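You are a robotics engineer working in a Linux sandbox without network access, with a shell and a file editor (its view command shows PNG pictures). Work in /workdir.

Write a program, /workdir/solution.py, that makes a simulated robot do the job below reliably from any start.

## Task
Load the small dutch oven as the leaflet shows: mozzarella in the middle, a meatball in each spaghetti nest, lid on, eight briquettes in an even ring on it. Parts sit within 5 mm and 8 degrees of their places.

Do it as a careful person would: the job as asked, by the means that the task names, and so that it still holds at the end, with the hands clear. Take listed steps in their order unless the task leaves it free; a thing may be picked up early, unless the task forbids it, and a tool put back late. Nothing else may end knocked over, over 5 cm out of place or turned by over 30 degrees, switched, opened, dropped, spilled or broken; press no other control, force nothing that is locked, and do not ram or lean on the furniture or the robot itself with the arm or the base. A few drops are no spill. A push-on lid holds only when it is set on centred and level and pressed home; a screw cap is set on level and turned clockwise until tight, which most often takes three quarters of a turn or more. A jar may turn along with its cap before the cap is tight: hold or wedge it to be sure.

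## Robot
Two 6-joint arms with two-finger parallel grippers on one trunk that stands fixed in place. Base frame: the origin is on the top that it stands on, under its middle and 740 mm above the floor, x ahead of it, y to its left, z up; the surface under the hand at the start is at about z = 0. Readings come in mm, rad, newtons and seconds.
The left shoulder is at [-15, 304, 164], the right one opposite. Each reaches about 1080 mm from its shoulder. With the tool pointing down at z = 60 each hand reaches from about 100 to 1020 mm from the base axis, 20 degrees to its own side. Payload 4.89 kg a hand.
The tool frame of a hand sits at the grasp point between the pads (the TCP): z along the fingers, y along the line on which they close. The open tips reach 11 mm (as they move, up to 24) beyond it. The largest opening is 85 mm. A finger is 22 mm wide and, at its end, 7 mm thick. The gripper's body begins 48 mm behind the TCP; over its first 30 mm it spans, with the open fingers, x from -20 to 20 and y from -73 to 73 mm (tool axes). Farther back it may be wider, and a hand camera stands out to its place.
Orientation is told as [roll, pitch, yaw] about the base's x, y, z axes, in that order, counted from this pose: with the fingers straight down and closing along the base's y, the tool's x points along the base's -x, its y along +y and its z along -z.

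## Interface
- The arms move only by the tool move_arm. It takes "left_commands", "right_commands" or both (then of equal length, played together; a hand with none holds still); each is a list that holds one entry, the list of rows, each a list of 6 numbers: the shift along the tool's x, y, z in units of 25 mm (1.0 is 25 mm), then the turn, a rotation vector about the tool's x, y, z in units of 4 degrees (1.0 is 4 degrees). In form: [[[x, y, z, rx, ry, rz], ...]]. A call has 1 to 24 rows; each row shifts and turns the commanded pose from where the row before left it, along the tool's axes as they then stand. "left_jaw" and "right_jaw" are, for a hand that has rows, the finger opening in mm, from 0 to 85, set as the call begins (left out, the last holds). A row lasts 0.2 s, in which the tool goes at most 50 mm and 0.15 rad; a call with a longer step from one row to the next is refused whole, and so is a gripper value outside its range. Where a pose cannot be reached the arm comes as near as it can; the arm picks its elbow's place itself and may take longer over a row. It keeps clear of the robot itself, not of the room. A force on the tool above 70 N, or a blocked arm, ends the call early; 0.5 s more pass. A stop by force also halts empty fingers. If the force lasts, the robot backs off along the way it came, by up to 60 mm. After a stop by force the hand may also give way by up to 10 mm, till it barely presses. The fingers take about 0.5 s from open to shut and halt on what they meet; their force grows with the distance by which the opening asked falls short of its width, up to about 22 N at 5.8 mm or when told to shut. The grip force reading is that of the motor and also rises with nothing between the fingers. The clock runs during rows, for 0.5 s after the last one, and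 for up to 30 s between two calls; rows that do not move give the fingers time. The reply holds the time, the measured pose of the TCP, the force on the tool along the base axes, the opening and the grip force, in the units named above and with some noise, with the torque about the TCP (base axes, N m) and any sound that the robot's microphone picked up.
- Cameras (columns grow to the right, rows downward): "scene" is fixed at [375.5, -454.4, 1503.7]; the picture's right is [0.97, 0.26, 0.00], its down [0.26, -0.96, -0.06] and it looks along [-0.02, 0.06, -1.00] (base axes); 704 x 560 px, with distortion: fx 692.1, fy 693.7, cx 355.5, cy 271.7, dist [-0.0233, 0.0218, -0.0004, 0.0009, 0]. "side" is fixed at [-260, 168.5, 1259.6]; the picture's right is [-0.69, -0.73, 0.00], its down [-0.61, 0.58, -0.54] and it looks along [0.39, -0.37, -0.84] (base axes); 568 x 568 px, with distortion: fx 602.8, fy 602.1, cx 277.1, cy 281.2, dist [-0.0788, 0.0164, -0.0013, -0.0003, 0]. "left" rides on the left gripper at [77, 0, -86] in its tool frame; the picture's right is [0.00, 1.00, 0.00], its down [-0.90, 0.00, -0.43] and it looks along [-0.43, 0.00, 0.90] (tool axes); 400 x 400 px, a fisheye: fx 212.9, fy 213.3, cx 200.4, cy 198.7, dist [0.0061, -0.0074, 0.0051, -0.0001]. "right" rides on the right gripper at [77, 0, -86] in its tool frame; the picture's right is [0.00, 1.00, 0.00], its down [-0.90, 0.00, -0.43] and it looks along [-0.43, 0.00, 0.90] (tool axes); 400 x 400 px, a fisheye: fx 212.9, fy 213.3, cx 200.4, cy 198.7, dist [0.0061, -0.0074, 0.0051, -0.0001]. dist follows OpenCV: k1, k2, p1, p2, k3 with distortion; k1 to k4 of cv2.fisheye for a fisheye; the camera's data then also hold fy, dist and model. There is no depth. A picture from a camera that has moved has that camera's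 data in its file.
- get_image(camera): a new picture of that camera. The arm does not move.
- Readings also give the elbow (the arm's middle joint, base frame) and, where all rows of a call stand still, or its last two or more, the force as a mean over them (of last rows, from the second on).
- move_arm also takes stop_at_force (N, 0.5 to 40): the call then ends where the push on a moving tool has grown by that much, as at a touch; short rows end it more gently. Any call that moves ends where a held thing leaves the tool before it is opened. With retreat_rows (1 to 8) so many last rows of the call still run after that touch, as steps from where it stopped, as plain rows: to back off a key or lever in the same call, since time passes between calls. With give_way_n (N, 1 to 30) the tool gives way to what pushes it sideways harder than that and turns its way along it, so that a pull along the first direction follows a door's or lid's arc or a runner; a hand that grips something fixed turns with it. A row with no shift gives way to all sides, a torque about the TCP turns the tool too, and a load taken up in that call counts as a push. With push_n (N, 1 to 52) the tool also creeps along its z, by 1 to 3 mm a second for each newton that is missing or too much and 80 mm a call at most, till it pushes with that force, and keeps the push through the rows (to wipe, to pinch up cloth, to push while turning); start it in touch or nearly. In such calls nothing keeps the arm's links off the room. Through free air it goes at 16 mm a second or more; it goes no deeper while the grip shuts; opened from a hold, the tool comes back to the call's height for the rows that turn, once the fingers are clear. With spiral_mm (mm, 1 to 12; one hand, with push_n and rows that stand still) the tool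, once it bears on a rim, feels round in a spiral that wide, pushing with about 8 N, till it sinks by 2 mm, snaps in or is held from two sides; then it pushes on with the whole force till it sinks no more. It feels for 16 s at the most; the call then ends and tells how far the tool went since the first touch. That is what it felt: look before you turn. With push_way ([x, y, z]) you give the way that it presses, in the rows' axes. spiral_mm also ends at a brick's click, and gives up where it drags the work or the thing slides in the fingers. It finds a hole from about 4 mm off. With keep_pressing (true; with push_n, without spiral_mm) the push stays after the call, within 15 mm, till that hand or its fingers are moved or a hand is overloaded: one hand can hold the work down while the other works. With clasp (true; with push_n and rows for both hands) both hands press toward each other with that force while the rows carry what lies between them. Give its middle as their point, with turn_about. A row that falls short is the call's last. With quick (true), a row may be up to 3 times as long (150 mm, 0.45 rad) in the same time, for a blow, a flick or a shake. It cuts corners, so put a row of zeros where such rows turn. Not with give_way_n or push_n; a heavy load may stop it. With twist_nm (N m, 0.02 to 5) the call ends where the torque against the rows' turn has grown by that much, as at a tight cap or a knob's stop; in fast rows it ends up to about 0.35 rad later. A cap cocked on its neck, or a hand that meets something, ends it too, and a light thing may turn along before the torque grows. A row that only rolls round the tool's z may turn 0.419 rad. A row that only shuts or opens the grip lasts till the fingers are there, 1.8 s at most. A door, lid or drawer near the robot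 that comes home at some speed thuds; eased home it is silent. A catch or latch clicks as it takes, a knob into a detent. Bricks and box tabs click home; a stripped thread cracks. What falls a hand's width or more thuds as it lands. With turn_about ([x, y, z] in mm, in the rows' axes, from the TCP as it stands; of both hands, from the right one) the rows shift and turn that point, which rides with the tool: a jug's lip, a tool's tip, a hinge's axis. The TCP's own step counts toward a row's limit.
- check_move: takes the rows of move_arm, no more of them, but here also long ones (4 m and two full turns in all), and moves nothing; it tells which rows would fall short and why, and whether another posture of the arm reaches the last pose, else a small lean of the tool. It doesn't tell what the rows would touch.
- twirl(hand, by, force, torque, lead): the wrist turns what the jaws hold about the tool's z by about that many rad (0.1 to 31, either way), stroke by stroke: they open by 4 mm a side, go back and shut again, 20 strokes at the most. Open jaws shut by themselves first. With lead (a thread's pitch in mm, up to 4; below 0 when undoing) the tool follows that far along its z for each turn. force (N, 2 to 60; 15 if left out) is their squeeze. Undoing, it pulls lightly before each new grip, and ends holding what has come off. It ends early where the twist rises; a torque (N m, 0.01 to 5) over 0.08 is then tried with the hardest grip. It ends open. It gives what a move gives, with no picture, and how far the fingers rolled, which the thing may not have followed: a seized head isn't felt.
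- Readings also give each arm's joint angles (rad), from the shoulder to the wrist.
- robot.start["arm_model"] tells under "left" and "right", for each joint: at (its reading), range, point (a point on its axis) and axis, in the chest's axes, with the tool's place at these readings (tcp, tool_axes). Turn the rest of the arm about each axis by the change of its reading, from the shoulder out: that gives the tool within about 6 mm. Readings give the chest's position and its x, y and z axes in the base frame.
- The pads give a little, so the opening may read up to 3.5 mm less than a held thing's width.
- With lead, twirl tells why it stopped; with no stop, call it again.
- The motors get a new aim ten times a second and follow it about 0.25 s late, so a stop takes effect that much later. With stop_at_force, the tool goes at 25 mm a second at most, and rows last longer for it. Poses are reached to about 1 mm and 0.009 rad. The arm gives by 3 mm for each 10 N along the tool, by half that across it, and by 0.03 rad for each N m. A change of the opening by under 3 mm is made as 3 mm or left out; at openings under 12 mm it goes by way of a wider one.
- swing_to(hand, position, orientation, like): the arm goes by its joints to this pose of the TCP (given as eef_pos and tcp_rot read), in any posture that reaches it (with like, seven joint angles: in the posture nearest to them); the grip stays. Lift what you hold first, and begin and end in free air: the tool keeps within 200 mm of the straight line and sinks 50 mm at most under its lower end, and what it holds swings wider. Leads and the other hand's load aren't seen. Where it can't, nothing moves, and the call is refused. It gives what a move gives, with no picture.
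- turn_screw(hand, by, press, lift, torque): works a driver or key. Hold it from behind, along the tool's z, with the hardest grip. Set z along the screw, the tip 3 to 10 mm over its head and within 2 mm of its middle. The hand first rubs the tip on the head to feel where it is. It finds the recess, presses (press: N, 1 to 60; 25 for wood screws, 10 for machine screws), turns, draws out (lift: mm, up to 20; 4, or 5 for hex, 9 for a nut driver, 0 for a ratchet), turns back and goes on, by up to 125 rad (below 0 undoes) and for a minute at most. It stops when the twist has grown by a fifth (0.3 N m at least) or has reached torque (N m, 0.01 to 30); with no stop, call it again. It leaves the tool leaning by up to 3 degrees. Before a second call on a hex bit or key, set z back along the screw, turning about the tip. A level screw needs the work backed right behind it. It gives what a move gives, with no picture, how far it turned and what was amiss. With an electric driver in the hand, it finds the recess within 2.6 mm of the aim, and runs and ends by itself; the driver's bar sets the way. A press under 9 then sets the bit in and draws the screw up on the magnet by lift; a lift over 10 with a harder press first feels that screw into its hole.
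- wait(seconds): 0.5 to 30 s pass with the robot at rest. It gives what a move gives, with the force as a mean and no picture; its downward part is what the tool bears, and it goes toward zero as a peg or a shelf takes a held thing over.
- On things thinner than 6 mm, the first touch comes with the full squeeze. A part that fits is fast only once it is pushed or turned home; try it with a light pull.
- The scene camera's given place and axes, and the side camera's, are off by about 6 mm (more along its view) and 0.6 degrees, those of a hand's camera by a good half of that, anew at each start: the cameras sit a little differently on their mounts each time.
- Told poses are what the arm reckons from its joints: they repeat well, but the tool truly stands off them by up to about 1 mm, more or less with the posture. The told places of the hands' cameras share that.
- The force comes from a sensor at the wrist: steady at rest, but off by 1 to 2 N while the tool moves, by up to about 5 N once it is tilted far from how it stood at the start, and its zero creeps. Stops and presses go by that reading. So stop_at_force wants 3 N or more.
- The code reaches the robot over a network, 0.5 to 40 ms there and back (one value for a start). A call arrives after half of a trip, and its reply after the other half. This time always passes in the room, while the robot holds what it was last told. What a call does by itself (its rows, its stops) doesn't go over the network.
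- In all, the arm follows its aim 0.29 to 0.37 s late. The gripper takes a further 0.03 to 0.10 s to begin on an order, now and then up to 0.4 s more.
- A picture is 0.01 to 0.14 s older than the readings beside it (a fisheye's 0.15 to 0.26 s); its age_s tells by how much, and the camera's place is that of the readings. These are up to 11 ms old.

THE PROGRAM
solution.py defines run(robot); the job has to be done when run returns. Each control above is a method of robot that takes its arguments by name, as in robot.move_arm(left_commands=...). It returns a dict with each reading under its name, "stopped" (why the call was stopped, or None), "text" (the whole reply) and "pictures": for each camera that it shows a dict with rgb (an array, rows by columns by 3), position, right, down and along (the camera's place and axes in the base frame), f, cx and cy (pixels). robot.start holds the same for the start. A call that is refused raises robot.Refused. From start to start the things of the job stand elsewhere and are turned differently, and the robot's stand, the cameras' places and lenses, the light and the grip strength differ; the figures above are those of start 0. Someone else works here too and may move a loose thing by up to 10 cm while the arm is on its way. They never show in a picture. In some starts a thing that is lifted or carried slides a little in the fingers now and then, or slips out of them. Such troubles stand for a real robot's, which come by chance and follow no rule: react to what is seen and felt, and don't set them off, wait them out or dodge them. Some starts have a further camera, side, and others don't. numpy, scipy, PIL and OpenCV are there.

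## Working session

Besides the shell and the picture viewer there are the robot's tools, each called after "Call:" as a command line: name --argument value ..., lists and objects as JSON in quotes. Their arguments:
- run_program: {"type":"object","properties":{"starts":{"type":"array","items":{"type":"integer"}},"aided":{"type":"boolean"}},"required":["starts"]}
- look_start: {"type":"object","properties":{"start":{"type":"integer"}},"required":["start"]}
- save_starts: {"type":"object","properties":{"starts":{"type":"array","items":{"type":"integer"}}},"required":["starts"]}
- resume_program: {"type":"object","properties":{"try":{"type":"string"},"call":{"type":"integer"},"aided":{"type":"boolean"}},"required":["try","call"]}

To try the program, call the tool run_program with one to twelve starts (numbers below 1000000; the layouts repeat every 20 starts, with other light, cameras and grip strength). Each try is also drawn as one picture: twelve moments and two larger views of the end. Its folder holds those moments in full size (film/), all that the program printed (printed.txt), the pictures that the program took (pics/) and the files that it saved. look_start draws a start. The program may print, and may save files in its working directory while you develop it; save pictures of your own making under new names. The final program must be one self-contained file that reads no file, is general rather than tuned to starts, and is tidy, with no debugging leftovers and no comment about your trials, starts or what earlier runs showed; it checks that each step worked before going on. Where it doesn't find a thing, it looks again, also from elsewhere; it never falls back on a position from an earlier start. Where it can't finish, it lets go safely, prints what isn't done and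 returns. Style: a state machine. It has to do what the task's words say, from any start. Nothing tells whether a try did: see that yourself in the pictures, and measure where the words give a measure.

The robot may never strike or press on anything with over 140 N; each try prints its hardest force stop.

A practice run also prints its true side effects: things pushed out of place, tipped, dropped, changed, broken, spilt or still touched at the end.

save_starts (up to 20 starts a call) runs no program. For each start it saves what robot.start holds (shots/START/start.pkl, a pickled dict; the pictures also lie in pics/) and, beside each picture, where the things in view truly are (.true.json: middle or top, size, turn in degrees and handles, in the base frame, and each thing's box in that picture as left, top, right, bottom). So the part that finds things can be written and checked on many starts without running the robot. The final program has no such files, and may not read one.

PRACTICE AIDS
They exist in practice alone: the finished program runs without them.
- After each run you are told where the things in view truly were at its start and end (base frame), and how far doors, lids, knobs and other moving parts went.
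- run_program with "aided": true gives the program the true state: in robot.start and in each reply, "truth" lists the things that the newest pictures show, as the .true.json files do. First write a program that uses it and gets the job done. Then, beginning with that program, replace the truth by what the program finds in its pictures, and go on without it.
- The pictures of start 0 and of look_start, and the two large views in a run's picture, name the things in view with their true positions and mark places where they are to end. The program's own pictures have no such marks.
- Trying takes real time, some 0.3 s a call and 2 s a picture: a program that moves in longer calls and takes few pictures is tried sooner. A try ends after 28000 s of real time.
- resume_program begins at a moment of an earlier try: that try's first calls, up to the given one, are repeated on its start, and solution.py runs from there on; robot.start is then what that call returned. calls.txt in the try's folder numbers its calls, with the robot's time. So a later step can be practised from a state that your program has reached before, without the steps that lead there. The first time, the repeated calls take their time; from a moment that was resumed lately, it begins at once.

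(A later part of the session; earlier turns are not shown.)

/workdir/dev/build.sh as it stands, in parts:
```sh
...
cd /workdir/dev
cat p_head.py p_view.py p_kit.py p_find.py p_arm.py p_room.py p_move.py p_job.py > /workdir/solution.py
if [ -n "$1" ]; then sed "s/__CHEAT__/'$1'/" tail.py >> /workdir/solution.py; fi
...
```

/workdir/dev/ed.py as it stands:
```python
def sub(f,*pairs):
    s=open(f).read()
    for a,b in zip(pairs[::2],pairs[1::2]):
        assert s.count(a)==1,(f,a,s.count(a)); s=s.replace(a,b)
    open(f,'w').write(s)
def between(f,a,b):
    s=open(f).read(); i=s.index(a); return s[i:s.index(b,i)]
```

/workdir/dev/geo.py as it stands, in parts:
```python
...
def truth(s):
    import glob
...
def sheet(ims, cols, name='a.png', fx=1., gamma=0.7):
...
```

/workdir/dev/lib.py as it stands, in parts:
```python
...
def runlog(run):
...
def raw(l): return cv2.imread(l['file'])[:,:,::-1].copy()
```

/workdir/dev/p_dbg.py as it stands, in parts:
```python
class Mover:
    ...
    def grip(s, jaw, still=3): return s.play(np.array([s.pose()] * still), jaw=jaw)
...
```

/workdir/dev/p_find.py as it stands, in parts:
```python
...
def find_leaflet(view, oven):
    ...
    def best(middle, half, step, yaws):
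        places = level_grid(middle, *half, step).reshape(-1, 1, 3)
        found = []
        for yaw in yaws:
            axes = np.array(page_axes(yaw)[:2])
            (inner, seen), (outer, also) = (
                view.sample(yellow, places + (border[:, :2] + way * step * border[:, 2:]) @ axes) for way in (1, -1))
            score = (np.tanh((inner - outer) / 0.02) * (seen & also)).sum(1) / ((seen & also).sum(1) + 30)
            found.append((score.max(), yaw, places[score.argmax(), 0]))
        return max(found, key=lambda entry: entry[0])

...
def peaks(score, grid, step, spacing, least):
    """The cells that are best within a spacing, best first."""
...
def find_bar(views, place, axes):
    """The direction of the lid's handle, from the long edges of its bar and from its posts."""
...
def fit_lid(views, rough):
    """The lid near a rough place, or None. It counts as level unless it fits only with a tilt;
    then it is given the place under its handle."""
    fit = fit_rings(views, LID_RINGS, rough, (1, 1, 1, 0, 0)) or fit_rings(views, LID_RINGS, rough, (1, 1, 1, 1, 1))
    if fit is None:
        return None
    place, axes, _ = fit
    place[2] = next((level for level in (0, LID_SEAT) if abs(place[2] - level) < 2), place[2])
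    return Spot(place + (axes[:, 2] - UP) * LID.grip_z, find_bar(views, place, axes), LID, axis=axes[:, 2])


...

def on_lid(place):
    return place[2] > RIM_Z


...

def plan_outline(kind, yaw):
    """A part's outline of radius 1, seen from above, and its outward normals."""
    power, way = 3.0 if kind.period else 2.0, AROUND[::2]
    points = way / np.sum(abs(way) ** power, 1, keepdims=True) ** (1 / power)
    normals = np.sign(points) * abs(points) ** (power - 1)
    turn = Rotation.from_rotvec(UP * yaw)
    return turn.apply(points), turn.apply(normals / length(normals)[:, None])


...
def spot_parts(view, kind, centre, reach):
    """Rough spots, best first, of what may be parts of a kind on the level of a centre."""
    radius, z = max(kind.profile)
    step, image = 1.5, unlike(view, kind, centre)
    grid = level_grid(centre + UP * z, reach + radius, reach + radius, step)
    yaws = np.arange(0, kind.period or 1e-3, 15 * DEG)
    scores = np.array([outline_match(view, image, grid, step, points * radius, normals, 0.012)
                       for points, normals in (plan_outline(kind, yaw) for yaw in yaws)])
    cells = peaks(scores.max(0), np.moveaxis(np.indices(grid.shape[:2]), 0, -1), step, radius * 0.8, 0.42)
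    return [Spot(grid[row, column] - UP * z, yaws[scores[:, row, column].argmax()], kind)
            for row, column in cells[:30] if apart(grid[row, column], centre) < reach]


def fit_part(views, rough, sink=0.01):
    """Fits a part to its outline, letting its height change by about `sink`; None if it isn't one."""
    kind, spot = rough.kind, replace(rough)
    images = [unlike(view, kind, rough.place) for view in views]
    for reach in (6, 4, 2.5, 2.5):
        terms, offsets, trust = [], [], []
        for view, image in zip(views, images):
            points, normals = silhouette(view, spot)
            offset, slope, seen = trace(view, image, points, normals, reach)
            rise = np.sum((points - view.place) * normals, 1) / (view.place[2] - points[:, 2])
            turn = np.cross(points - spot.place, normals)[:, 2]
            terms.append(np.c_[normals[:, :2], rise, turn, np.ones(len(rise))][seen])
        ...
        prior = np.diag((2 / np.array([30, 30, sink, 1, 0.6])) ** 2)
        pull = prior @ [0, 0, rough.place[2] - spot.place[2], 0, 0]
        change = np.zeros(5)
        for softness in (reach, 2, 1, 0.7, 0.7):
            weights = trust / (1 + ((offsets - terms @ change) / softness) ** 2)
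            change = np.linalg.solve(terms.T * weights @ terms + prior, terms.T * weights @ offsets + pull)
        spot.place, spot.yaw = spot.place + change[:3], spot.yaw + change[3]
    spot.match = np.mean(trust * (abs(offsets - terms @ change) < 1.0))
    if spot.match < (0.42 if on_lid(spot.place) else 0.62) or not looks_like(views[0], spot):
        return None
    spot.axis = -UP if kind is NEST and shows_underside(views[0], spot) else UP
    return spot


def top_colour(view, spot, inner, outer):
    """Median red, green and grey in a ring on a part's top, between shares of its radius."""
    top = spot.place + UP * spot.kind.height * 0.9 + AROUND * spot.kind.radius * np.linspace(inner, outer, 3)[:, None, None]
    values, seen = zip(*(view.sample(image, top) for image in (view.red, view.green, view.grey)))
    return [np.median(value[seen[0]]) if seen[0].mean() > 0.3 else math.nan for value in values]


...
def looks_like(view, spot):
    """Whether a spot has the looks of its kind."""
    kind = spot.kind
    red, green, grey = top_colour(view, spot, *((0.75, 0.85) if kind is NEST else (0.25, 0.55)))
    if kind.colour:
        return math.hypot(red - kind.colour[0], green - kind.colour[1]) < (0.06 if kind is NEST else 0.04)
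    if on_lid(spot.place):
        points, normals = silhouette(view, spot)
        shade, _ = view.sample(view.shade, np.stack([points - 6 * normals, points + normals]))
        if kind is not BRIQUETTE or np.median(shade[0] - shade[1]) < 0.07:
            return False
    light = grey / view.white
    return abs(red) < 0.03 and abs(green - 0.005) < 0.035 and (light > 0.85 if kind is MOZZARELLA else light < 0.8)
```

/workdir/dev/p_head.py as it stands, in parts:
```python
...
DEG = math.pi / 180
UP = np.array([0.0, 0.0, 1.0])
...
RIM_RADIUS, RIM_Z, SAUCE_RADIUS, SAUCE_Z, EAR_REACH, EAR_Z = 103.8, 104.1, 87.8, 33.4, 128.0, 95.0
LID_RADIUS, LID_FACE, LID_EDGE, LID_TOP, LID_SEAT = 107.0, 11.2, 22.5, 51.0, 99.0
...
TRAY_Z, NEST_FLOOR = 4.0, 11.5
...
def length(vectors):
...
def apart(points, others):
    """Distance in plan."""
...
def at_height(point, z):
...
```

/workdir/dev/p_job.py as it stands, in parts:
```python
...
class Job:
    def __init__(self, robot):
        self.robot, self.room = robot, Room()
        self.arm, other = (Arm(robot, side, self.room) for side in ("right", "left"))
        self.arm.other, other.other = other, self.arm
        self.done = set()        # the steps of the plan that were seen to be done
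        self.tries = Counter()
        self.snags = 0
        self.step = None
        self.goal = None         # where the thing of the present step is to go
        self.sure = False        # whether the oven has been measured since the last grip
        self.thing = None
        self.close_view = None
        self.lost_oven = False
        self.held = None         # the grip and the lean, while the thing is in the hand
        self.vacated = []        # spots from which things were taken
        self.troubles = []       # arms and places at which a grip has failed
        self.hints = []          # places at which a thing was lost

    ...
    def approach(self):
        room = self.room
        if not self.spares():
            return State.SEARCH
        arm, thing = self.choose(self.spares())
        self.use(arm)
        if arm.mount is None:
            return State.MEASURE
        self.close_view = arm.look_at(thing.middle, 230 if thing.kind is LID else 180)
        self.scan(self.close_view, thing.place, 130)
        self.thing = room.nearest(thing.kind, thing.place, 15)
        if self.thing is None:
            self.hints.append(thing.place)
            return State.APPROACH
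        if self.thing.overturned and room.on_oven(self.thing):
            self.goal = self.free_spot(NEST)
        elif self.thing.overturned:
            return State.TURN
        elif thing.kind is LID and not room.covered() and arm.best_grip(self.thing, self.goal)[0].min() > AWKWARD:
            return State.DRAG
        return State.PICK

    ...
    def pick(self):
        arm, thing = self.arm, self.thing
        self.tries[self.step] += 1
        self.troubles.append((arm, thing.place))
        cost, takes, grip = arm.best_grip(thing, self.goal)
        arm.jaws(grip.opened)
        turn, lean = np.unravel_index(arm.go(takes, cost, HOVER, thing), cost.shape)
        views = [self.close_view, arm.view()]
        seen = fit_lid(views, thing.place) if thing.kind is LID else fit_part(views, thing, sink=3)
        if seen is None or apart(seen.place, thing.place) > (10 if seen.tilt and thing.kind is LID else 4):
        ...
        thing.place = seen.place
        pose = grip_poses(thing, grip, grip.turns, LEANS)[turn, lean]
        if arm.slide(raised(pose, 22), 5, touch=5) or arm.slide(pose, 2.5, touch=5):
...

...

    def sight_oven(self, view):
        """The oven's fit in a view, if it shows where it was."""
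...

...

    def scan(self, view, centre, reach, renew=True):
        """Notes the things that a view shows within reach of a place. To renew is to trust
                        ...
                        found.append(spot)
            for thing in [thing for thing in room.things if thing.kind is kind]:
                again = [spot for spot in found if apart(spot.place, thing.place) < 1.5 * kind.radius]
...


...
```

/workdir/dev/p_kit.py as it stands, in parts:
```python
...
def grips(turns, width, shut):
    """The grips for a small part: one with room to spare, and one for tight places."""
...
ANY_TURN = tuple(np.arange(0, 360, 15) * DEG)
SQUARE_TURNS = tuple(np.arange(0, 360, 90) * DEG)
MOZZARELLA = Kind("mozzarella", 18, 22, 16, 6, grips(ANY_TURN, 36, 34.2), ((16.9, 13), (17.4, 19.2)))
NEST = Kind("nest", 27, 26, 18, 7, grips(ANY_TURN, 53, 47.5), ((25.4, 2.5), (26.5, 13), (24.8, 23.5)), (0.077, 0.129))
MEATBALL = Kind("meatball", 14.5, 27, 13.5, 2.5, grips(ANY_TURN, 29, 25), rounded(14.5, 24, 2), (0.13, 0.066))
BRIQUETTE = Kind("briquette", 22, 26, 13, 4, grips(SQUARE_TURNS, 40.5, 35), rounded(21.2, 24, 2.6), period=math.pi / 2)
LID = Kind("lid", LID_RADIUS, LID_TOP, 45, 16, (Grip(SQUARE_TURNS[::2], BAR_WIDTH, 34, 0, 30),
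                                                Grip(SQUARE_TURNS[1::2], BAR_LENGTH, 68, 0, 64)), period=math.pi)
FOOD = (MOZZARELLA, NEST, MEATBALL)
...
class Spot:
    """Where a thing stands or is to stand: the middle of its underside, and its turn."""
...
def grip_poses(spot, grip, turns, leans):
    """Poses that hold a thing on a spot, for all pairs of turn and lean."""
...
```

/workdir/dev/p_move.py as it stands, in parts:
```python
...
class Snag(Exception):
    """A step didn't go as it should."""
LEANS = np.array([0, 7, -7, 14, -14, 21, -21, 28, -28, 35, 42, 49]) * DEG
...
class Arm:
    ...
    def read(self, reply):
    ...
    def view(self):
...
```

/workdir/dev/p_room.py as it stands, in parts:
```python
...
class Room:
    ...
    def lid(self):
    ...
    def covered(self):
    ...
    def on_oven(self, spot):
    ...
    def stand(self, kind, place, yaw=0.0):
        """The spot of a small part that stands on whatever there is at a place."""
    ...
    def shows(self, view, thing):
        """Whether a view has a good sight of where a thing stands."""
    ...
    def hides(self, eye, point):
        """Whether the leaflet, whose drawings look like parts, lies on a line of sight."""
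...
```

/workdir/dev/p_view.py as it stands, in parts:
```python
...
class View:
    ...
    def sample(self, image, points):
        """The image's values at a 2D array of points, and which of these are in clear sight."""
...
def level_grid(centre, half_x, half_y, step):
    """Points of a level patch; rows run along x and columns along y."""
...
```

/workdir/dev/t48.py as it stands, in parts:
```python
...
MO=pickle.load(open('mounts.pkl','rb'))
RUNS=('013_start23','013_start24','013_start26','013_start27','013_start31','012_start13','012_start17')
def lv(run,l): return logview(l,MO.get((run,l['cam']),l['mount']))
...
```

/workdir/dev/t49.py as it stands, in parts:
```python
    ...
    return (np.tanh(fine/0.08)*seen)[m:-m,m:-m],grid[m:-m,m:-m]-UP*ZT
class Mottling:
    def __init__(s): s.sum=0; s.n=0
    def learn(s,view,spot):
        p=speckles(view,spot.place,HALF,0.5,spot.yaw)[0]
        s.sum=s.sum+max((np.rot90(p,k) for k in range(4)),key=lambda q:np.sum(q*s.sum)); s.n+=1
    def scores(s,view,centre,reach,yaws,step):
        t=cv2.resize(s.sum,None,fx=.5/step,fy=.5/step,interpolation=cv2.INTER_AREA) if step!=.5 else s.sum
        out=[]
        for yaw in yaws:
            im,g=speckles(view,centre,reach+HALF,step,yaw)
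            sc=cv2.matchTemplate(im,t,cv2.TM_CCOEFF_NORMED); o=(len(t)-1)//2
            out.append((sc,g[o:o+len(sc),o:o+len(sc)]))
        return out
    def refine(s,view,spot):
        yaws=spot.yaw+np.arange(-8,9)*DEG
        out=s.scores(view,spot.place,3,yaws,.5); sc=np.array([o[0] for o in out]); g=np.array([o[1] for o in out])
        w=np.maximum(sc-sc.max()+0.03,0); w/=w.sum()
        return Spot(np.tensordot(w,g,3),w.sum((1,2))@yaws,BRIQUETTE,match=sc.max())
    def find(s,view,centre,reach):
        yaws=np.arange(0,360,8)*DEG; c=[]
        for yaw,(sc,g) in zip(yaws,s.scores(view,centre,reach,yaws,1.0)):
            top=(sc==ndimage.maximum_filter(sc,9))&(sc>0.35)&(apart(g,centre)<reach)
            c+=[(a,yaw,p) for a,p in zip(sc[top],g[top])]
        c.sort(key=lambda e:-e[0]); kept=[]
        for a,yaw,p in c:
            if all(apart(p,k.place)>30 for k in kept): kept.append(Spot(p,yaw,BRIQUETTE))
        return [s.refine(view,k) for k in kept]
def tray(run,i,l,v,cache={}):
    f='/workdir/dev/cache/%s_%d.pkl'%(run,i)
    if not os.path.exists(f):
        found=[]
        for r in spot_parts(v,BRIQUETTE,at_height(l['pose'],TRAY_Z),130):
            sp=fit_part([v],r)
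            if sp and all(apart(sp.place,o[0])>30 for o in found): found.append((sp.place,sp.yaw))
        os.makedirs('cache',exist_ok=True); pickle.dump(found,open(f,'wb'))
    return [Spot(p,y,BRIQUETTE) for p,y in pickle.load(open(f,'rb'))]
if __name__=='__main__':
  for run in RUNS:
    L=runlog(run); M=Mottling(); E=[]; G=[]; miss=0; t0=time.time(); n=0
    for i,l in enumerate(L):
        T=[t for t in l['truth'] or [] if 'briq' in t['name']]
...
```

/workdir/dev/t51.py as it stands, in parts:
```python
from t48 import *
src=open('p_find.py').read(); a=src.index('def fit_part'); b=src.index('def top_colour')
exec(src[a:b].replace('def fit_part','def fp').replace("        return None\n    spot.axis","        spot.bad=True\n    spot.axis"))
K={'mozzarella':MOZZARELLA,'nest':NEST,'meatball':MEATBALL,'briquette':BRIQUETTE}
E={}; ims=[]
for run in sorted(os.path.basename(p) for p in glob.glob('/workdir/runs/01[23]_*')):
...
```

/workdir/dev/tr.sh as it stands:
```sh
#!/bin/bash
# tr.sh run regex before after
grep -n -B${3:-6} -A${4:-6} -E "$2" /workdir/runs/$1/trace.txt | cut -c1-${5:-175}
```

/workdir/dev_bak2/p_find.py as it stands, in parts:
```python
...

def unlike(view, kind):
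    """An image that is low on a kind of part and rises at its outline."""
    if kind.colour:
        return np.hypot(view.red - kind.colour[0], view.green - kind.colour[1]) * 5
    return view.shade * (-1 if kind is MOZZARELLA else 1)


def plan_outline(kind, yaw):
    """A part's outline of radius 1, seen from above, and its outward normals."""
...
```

View /workdir/pics/a.png

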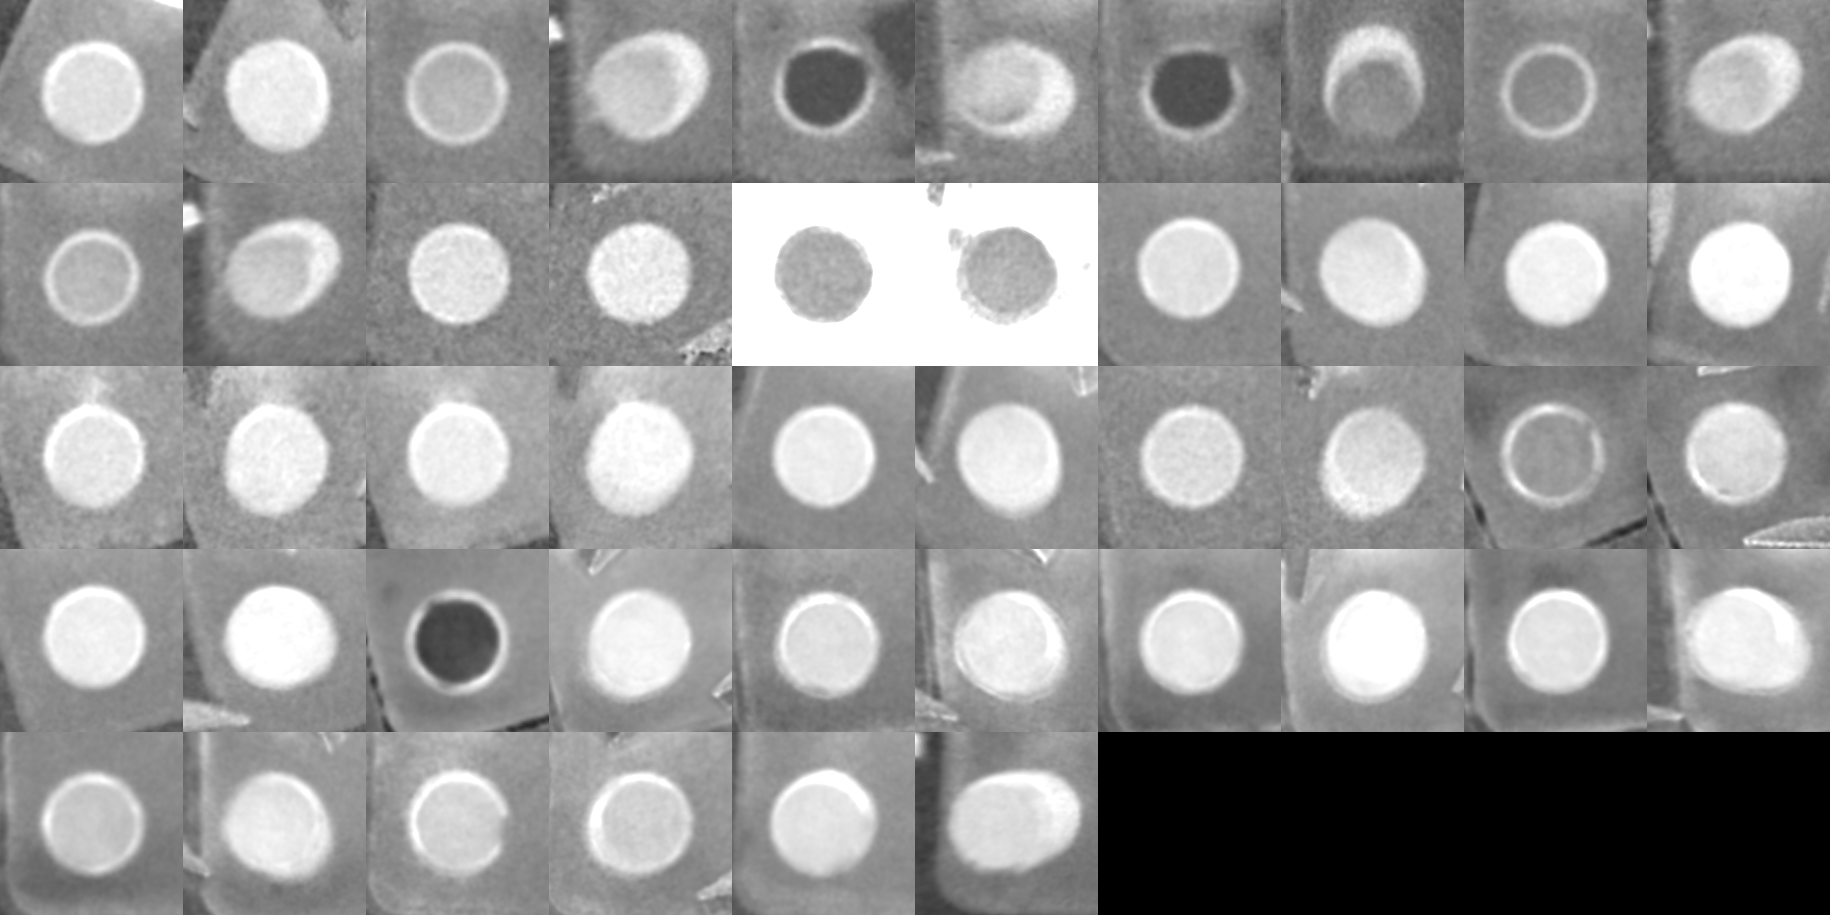

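```bash
cd /workdir/dev; cat > t53.py <<'EOF'
import lib
from t52 import *
src=open('p_find.py').read(); a=src.index('def fit_part'); b=src.index('def top_colour')
exec(src[a:b].replace('def fit_part','def fp').replace("        return None\n    spot.axis","        spot.bad=True\n    spot.change=change\n    spot.axis"),lib.__dict__); fp=lib.fp
# views of the mozzarella in the pot as well
POT=[]
for run in ('013_start22','013_start23','013_start24','013_start26','013_start27','013_start31','013_start32','012_start13','012_start17'):
    c=[l for l in runlog(run) if l['state']=='inspect' and any('mozz' in t['name'] and 40<t['centre'][2]<48 for t in l['truth'])][:3]
    for l in c:
        t=[t for t in l['truth'] if 'mozz' in t['name']][0]; POT.append((lv(run,l),np.array([*t['centre'][:2],SAUCE_Z])))
for name,fn,prof in [('shade',lambda v:-v.shade,((16.9,13),(17.4,19.2))),
   ('r-g',lambda v:(v.red-v.green)*12,((17,1),(18,4),(18,19))),
   ('.5r-g',lambda v:(0.5*v.red-v.green)*15,((17,1),(18,4),(18,19))),
   ('.3r-g',lambda v:(0.3*v.red-v.green)*15,((17,1),(18,4),(18,19))),
   ('-y,|r|',lambda v:(2*np.maximum(v.red-0.02,0)-0.5*v.red-v.green)*15,((17,1),(18,4),(18,19))),
   ('-g-shade',lambda v:-v.green*15-v.shade*.7,((17,1),(18,4),(18,19))),
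   ('-y-shade',lambda v:-(v.green+0.2*v.red)*15-v.shade*1,((17,1),(18,4),(18,19))),
   ]:
    lib.unlike=lambda v,k,p:fn(v); K=replace(MOZZARELLA,profile=prof); E=[]; F=[]
    for run,i,vs,P in D:
        s1=fp(vs[:1],Spot(P+[1,1,0],0,K)); s2=fp(vs,s1,3); E.append([*(s1.place-P)[:2],s1.match,s1.change[4],*(s2.place-P),s2.match])
    for v,P in POT: s=fp([v],Spot(P+[1,1,0],0,K)); F.append([*(s.place-P)[:2],s.match,s.change[4]])
    E=np.array(E); F=np.array(F); print(name,'\n  mean',E.mean(0),'sd',E.std(0),'minq',E.min(0)[[2,7]],'\n  pot',F.mean(0),F.std(0),F[:,2].min())
EOF
python t53.py
```

```text
shade 
  mean [-0.33 -0.52  0.85 -0.7  -0.2  -0.29 -0.81  0.74] sd [1.52 0.91 0.1  0.38 1.38 0.8  1.12 0.1 ] minq [0.62 0.53] 
  pot [ 0.28 -0.45  1.    0.28] [0.73 0.79 0.02 0.08] 0.8999999761581421
r-g 
  mean [ 0.12 -0.32  0.77 -0.26  0.09 -0.22 -0.71  0.69] sd [0.89 1.08 0.13 0.27 0.8  1.   1.09 0.12] minq [0.47 0.44] 
  pot [ 0.29 -0.44  1.    0.27] [0.74 0.8  0.   0.13] 1.0
.5r-g 
  mean [-0.02 -0.32  0.92 -0.27 -0.02 -0.26 -0.66  0.86] sd [0.92 0.77 0.09 0.26 0.84 0.76 1.1  0.08] minq [0.65 0.64] 
  pot [ 0.29 -0.44  1.    0.35] [0.74 0.8  0.   0.14] 1.0
.3r-g 
  mean [-0.05 -0.33  0.94 -0.27 -0.04 -0.26 -0.59  0.88] sd [0.92 0.74 0.08 0.28 0.83 0.74 1.06 0.08] minq [0.7  0.68] 
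  pot [ 0.29 -0.43  1.    0.46] [0.75 0.81 0.01 0.16] 0.9666666388511658
-y,|r| 
  mean [-0.1  -0.34  0.97 -0.27 -0.06 -0.29 -0.47  0.93] sd [0.91 0.72 0.07 0.3  0.83 0.72 1.07 0.07] minq [0.75 0.79] 
  pot [ 0.29 -0.45  1.    0.24] [0.74 0.8  0.   0.13] 1.0
-g-shade 
  mean [-0.06 -0.37  0.98 -0.53 -0.04 -0.34 -0.91  0.97] sd [0.86 0.74 0.05 0.25 0.77 0.76 0.88 0.06] minq [0.85 0.77] 
  pot [ 0.34 -0.41  0.99 -0.12] [0.75 0.8  0.02 0.19] 0.9333333373069763
-y-shade 
  mean [-0.06 -0.38  0.97 -0.57 -0.04 -0.36 -1.02  0.95] sd [0.86 0.74 0.05 0.24 0.77 0.76 0.95 0.05] minq [0.85 0.81] 
  pot [ 0.32 -0.41  0.96 -0.61] [0.71 0.81 0.06 0.16] 0.800000011920929
```

```bash
cd /workdir/dev; python - <<'EOF'
from ed import *
sub('p_kit.py',"((16.9, 13), (17.4, 19.2)))","((16.6, 2), (17.5, 5), (17.5, 19)))")
sub('p_find.py',
between('p_find.py','def on_lid','def plan_outline'),
'''def unlike(view, kind):
    """An image that is low on a kind of part and rises at its outline."""
    if kind.colour:
        return np.hypot(view.red - kind.colour[0], view.green - kind.colour[1]) * 5
    return -15 * view.green - 0.7 * view.shade if kind is MOZZARELLA else view.shade


''',
"unlike(view, kind, centre)","unlike(view, kind)",
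"unlike(view, kind, rough.place)","unlike(view, kind)",
"spot.match < (0.42 if on_lid(spot.place) else 0.62)","spot.match < 0.66",
between('p_find.py','    if on_lid(spot.place):','    light = grey'),'',
'''    return Spot(place + (axes[:, 2] - UP) * LID.grip_z, find_bar(views, place, axes), LID, axis=axes[:, 2])
''','''    lid = Spot(place + (axes[:, 2] - UP) * LID.grip_z, find_bar(views, place, axes), LID, axis=axes[:, 2])
    return None if top_colour(views[0], lid, 0.3, 0.6)[0] > 0.05 else lid
''')
s=open('p_find.py').read().rstrip('\n')+'''


class Mottling:
    """The pattern on the briquettes' faces. It is learnt from those on the tray, and finds them
    on the lid, against which their outlines hardly show."""
    RADIUS = 15
    DISC = length(level_grid(np.zeros(3), RADIUS, RADIUS, 1)) <= RADIUS
    YAWS = np.arange(0, 360, 3) * DEG

    def __init__(self):
        self.faces = []  # for each face that was seen, the patches that show it

    @staticmethod
    def speckles(view, centre, half, yaw=0.0):
        """The fine detail on the tops of briquettes round a place, in cells of a mm, and the cells' places."""
        grid = centre + level_grid(np.zeros(3), half + 6, half + 6, 1) @ Rotation.from_rotvec(-UP * yaw).as_matrix()
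        shade, seen = view.sample(view.shade, grid + UP * (BRIQUETTE.height - 3))
        detail = ndimage.gaussian_filter(shade, 0.6) - ndimage.gaussian_filter(shade, 2)
        return (np.tanh(detail / 0.04) * seen)[6:-6, 6:-6], grid[6:-6, 6:-6]

    def learn(self, view, spot):
        patch = self.speckles(view, spot.place, self.RADIUS, spot.yaw)[0]
        pairs = [(face, np.rot90(patch, turn)) for face in self.faces for turn in range(4)]
        likeness = [np.corrcoef(np.mean(face, 0)[self.DISC], turned[self.DISC])[0, 1] for face, turned in pairs]
        if max(likeness, default=0) > 0.25:
            face, turned = pairs[np.argmax(likeness)]
            face.append(turned)
        else:
            self.faces.append([patch])

    def scores(self, image, face):
        """For each yaw and cell, how well a face fits the image there."""
        pattern = np.mean(face, 0)
        pattern = pattern - pattern[self.DISC].mean()
        own = np.sum(pattern[self.DISC] ** 2)
        energy = cv2.filter2D(image ** 2, -1, self.DISC.astype(np.float32))
        return np.array([cv2.filter2D(image, -1, ndimage.rotate(pattern, yaw / DEG, reshape=False) * self.DISC)
                         for yaw in self.YAWS]) / np.sqrt(own * (energy + own))

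    def find(self, view, centre, reach):
        """The briquettes on the level of a centre."""
        image, grid = self.speckles(view, centre, reach + self.RADIUS)
        found = []
        for face in sorted(self.faces, key=len, reverse=True):
            scores = self.scores(image, face)
            for place in peaks(scores.max(0), grid, 1, 20, 0.44):
                near = apart(grid, place) < 3
                weights = np.maximum(scores[:, near] - scores[:, near].max() + 0.05, 0)
                if apart(place, centre) < reach and all(apart(place, spot.place) > 30 for spot in found):
                    found.append(Spot(np.average(grid[near], 0, weights.sum(0)),
                                      np.angle(weights.sum(1) @ np.exp(1j * self.YAWS)), match=scores[:, near].max()))
        return found

'''
open('p_find.py','w').write(s+'\n')
sub('p_job.py',
between('p_job.py','''            found = []
            for level in {TRAY_Z''','            for thing in [thing for thing in room.things if thing.kind is kind]'),
'''            found = self.find_parts(view, kind, centre, reach)
''',
'''    def scan(self, view, centre, reach, renew=True):''',
'''    def find_parts(self, view, kind, centre, reach):
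        """The parts of a kind that a view shows within reach of a place: on the table, in the oven or on its lid."""
        room, found = self.room, []
        if kind is BRIQUETTE and room.covered():
            found = [room.stand(kind, spot.place, spot.yaw)
                     for spot in self.mottling.find(view, room.lid().place + UP * LID_FACE, 88)
                     if apart(spot.place, centre) < reach]
        for level in [TRAY_Z] * (reach > RIM_RADIUS) + [SAUCE_Z] * (kind in FOOD and not room.covered()):
            for rough in spot_parts(view, kind, at_height(centre, level), reach):
                rough = room.stand(kind, rough.place, rough.yaw)
                spot = abs(rough.place[2] - level) < 15 and fit_part([view], rough)
                if (spot and not room.hides(view.place, spot.middle)
                        and all(apart(spot.place, other.place) > 1.5 * kind.radius for other in found)):
                    found.append(spot)
        return found

    def scan(self, view, centre, reach, renew=True):''',
'''        self.close_view = None
''','''        self.close_view = None
        self.mottling = Mottling()
''',
'''        if self.thing.overturned and room.on_oven(self.thing):''',
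'''        for other in room.things:
            if (other.kind is thing.kind is BRIQUETTE and not room.on_oven(other)
                    and apart(other.place, thing.place) < 80 and room.shows(self.close_view, other)):
                self.mottling.learn(self.close_view, other)
        if self.thing.overturned and room.on_oven(self.thing):''',
between('p_job.py','        views = [self.close_view, arm.view()]','        pose = grip_poses(thing, grip, grip.turns, LEANS)[turn, lean]'),
'''        self.confirm(thing, arm.view())
''',
'''    def sight_oven(self, view):''',
'''    def confirm(self, thing, view):
        """Refines a thing's place, and its height, with a second view."""
        if thing.kind is LID:
            seen = fit_lid([self.close_view, view], thing.place)
        elif thing.kind is BRIQUETTE and self.room.on_oven(thing):
            seen = thing
        else:
            seen = fit_part([self.close_view, view], thing, sink=3)
        if seen is None or apart(seen.place, thing.place) > (10 if seen.tilt and thing.kind is LID else 4):
            raise Snag(f"the {thing.kind.name} isn't where it was")
        thing.place = seen.place

    def sight_oven(self, view):''')
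sub('p_kit.py',"grips(ANY_TURN, 53, 47.5)","grips(ANY_TURN, 53, 47)")
EOF
grep -n "abs(rough.place\[2\] - level)" p_job.py; ./tr.sh 013_start36 "pic 28 " 14 8
```

```text
457:                spot = abs(rough.place[2] - level) < 15 and fit_part([view], rough)
91-   in hand [ 0.1 -0.3 -1. ] tilt 1 
92-      117 rows 18 [ 377.2 -197.6   76.6] F [0.  0.1 0.3] w 49.2 g 21.6  
93-      118 rows 14 [ 377.5 -197.5   65.4] F [ 0.3 -0.1  0. ] w 49.2 g 21.3  
94-      119 jaw 57.5 [ 377.5 -197.6   65.3] F [0.5 0.3 0.4] w 58.0 g 0.2  
95-INSPECT t=228 call=121 right nest
96-    pic 26 call 124 right [ 380.4 -198.1  147.7] [ 0.1 12.7]
97-   oven [ 325.2 -199.4    0. ] 0.5 done 2 cpu 0.4
98-      mozz off goal [0.3 0.5 0. ]  q1.00 err [-0.5  0.1  0.4] 
99-      nest off goal [-1.5  1.   0. ]  q1.00 err [-1.   0.   0.4] 
100-APPROACH t=230 call=124 right nest
101-    pic 27 call 127 right [224.2  43.   95.8] [-90.   12.8]
102-   thing [222.3  99.2   4. ] q1.00 err [-1.7  1.2  0. ]
103-PICK t=235 call=127 right nest
104-      128 jaw 63.0 [224.2  43.   95.9] F [0.8 0.1 0.5] w 63.2 g 0.1  
105:    pic 28 call 131 right [221.9  99.6  70.7] [-15.2   0.2]
106-      132 rows 4 [222.7  99.1  59.5] F [-0.1  0.5  0.2] w 63.2 g 0.0  
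107-      133 rows 10 [222.7  98.   37.6] F [0.5 2.  2.5] w 63.2 g 0.0  
108-      134 jaw 42.0 [222.5  98.   37.7] F [ 0.  -0.3  4.5] w 48.0 g 20.8  
109-   SNAG the fingers missed the nest
110-   thing [222.2  98.6   5.7] q1.00 err [-1.8  0.6  1.7]
111-RECOVER t=246 call=134 right nest
112-      136 jaw 53.0 [222.5  97.9  37.7] F [0.6 0.2 0.1] w 52.8 g 0.2  
113-INSPECT t=253 call=138 right nest
```

```bash
cd /workdir/dev; python - <<'EOF'
from lib import *
L=runlog('013_start36')
last=None
for i,l in enumerate(L[:40]):
    m=sorted((t['name'][:12],tuple(t['centre']),t['tilt']) for t in l['truth'] if ('meat' in t['name'] or 'nest' in t['name']) and t['centre'][2]<32)
    if i in (15,19,20,23,24,27,28,30): print(i,l['state'],l['pose'][:3].round(),[(n[7:11],c,t) for n,c,t in m])
print([(t['name'],t['centre']) for t in truth(16) if 'meat' in t['name'] or 'nest' in t['name']])
sheet([raw(L[i]) for i in (23,24,27,28)],4)
EOF
sed -n 60,90p ../runs/013_start36/trace.txt | cut -c1-130
```

```text
15 approach [203. 171.  93.] [('meat', (149.0, 12.0, 18.0), 0), ('meat', (152.0, 72.0, 18.0), 0), ('meat', (156.0, 132.0, 18.0), 0), ('ti n', (219.0, 16.0, 17.0), 0), ('ti n', (224.0, 98.0, 17.0), 0), ('ti n', (229.0, 180.0, 17.0), 0)]
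19 approach [196. 126.  79.] [('meat', (149.0, 12.0, 18.0), 0), ('meat', (152.0, 72.0, 18.0), 0), ('meat', (156.0, 132.0, 18.0), 0), ('ti n', (219.0, 16.0, 17.0), 0), ('ti n', (224.0, 98.0, 17.0), 0), ('ti n', (229.0, 180.0, 17.0), 0)]
20 pick [159. 188.  72.] [('meat', (149.0, 12.0, 18.0), 0), ('meat', (152.0, 72.0, 18.0), 0), ('meat', (156.0, 132.0, 18.0), 0), ('ti n', (219.0, 16.0, 17.0), 0), ('ti n', (224.0, 98.0, 17.0), 0), ('ti n', (229.0, 180.0, 17.0), 0)]
23 approach [165.   1.  96.] [('meat', (149.0, 12.0, 18.0), 0), ('meat', (152.0, 72.0, 18.0), 0), ('meat', (156.0, 132.0, 18.0), 0), ('ti n', (219.0, 16.0, 17.0), 0), ('ti n', (224.0, 98.0, 17.0), 0), ('ti n', (229.0, 180.0, 17.0), 0)]
24 pick [219.  17.  71.] [('meat', (149.0, 12.0, 18.0), 0), ('meat', (152.0, 72.0, 18.0), 0), ('meat', (156.0, 132.0, 18.0), 0), ('ti n', (219.0, 16.0, 17.0), 0), ('ti n', (224.0, 98.0, 17.0), 0), ('ti n', (229.0, 180.0, 17.0), 0)]
27 approach [224.  43.  96.] [('meat', (149.0, 12.0, 18.0), 0), ('meat', (152.0, 72.0, 18.0), 0), ('meat', (156.0, 132.0, 18.0), 0), ('ti n', (224.0, 98.0, 17.0), 0), ('ti n', (229.0, 180.0, 17.0), 0)]
28 pick [222. 100.  71.] [('meat', (149.0, 12.0, 18.0), 0), ('meat', (156.0, 132.0, 18.0), 0), ('meat', (207.0, 45.0, 19.0), 30), ('ti n', (224.0, 98.0, 17.0), 0), ('ti n', (229.0, 180.0, 17.0), 0)]
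30 inspect [ 312. -208.  120.] [('meat', (149.0, 12.0, 18.0), 0), ('meat', (156.0, 132.0, 18.0), 0), ('meat', (207.0, 45.0, 19.0), 30), ('ti n', (224.0, 97.0, 17.0), 0), ('ti n', (229.0, 180.0, 17.0), 0)]
[('spaghetti nest', [229.0, 180.0, 17.0]), ('frozen meatball', [156.0, 132.0, 18.0]), ('spaghetti nest', [224.0, 98.0, 17.0]), ('frozen meatball', [152.0, 72.0, 18.0]), ('spaghetti nest', [219.0, 16.0, 17.0]), ('frozen meatball', [149.0, 12.0, 18.0])]
    pic 19 call 80 right [196.4 126.5  79.3] [-60.1  24.8]
   thing [158.  190.8   4. ] q0.78 err [-1.  -1.2  0. ]
PICK t=146 call=80 right mozzarella
      81 jaw 46.0 [196.4 126.5  79.3] F [ 1.1 -0.2  0.2] w 46.0 g 0.0  
    pic 20 call 85 right [159.  187.5  71.8] [104.8 -13.9]
      86 rows 4 [159.9 186.4  59.2] F [0.7 0.  0.9] w 46.0 g 0.0  
      87 rows 10 [159.1 186.3  36.9] F [ 0.8 -0.1  0.3] w 46.0 g 0.0  
      88 jaw 34.2 [159.  186.6  37.1] F [0.6 0.3 0.7] w 35.2 g 1.4  
   thing [158.2 190.6   4.9] q0.78 err [-0.8 -1.4  0.9]
PLACE t=163 call=89 right mozzarella
    pic 21 call 93 right [ 328.2 -201.4  160.8] [120.4 -14.2]
   in hand [-0.6 -0.2  0.5] tilt 0 
      94 rows 18 [ 327.9 -201.5   78. ] F [0.7 0.1 0.3] w 35.2 g 1.7  
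      95 rows 14 [ 328.2 -202.7   66.3] F [0.6 0.3 0.6] w 35.2 g 2.0  
      96 jaw 40.5 [ 328.2 -202.7   66.2] F [0.7 0.3 0.7] w 40.8 g 0.0  
INSPECT t=187 call=98 right mozzarella
    pic 22 call 101 right [ 278.  -170.9  147.5] [149.8  13.1]
   oven [ 324.8 -198.7    0. ] 0.5 done 1 cpu 0.3
      mozz off goal [1.1 1.3 0. ]  q1.00 err [-0.1  1.6  0.4] 
APPROACH t=190 call=101 right nest
    pic 23 call 104 right [165.    1.2  95.5] [-164.9   12.7]
   thing [218.5  17.4   4. ] q0.98 err [-0.5  1.4  0. ]
PICK t=193 call=104 right nest
      105 jaw 63.0 [165.    1.2  95.6] F [ 0.6 -0.1  0.8] w 63.2 g 0.0  
    pic 24 call 109 right [218.9  17.2  70.9] [44.9 -0.1]
      110 rows 5 [219.2  16.3  55.2] F [0.2 0.6 0.6] w 63.2 g 0.1  
      111 rows 10 [219.6  16.3  34.4] F [0.2 0.1 0.4] w 63.2 g 0.1  
      112 jaw 42.0 [219.7  16.5  34.5] F [-0.2  0.   1.5] w 49.2 g 21.6  
   thing [219.4  16.6   2.5] q0.98 err [ 0.4  0.6 -1.5]
PLACE t=209 call=113 right nest
    pic 25 call 116 right [ 377.  -197.7  160.4] [ 0.6 -0.2]
```

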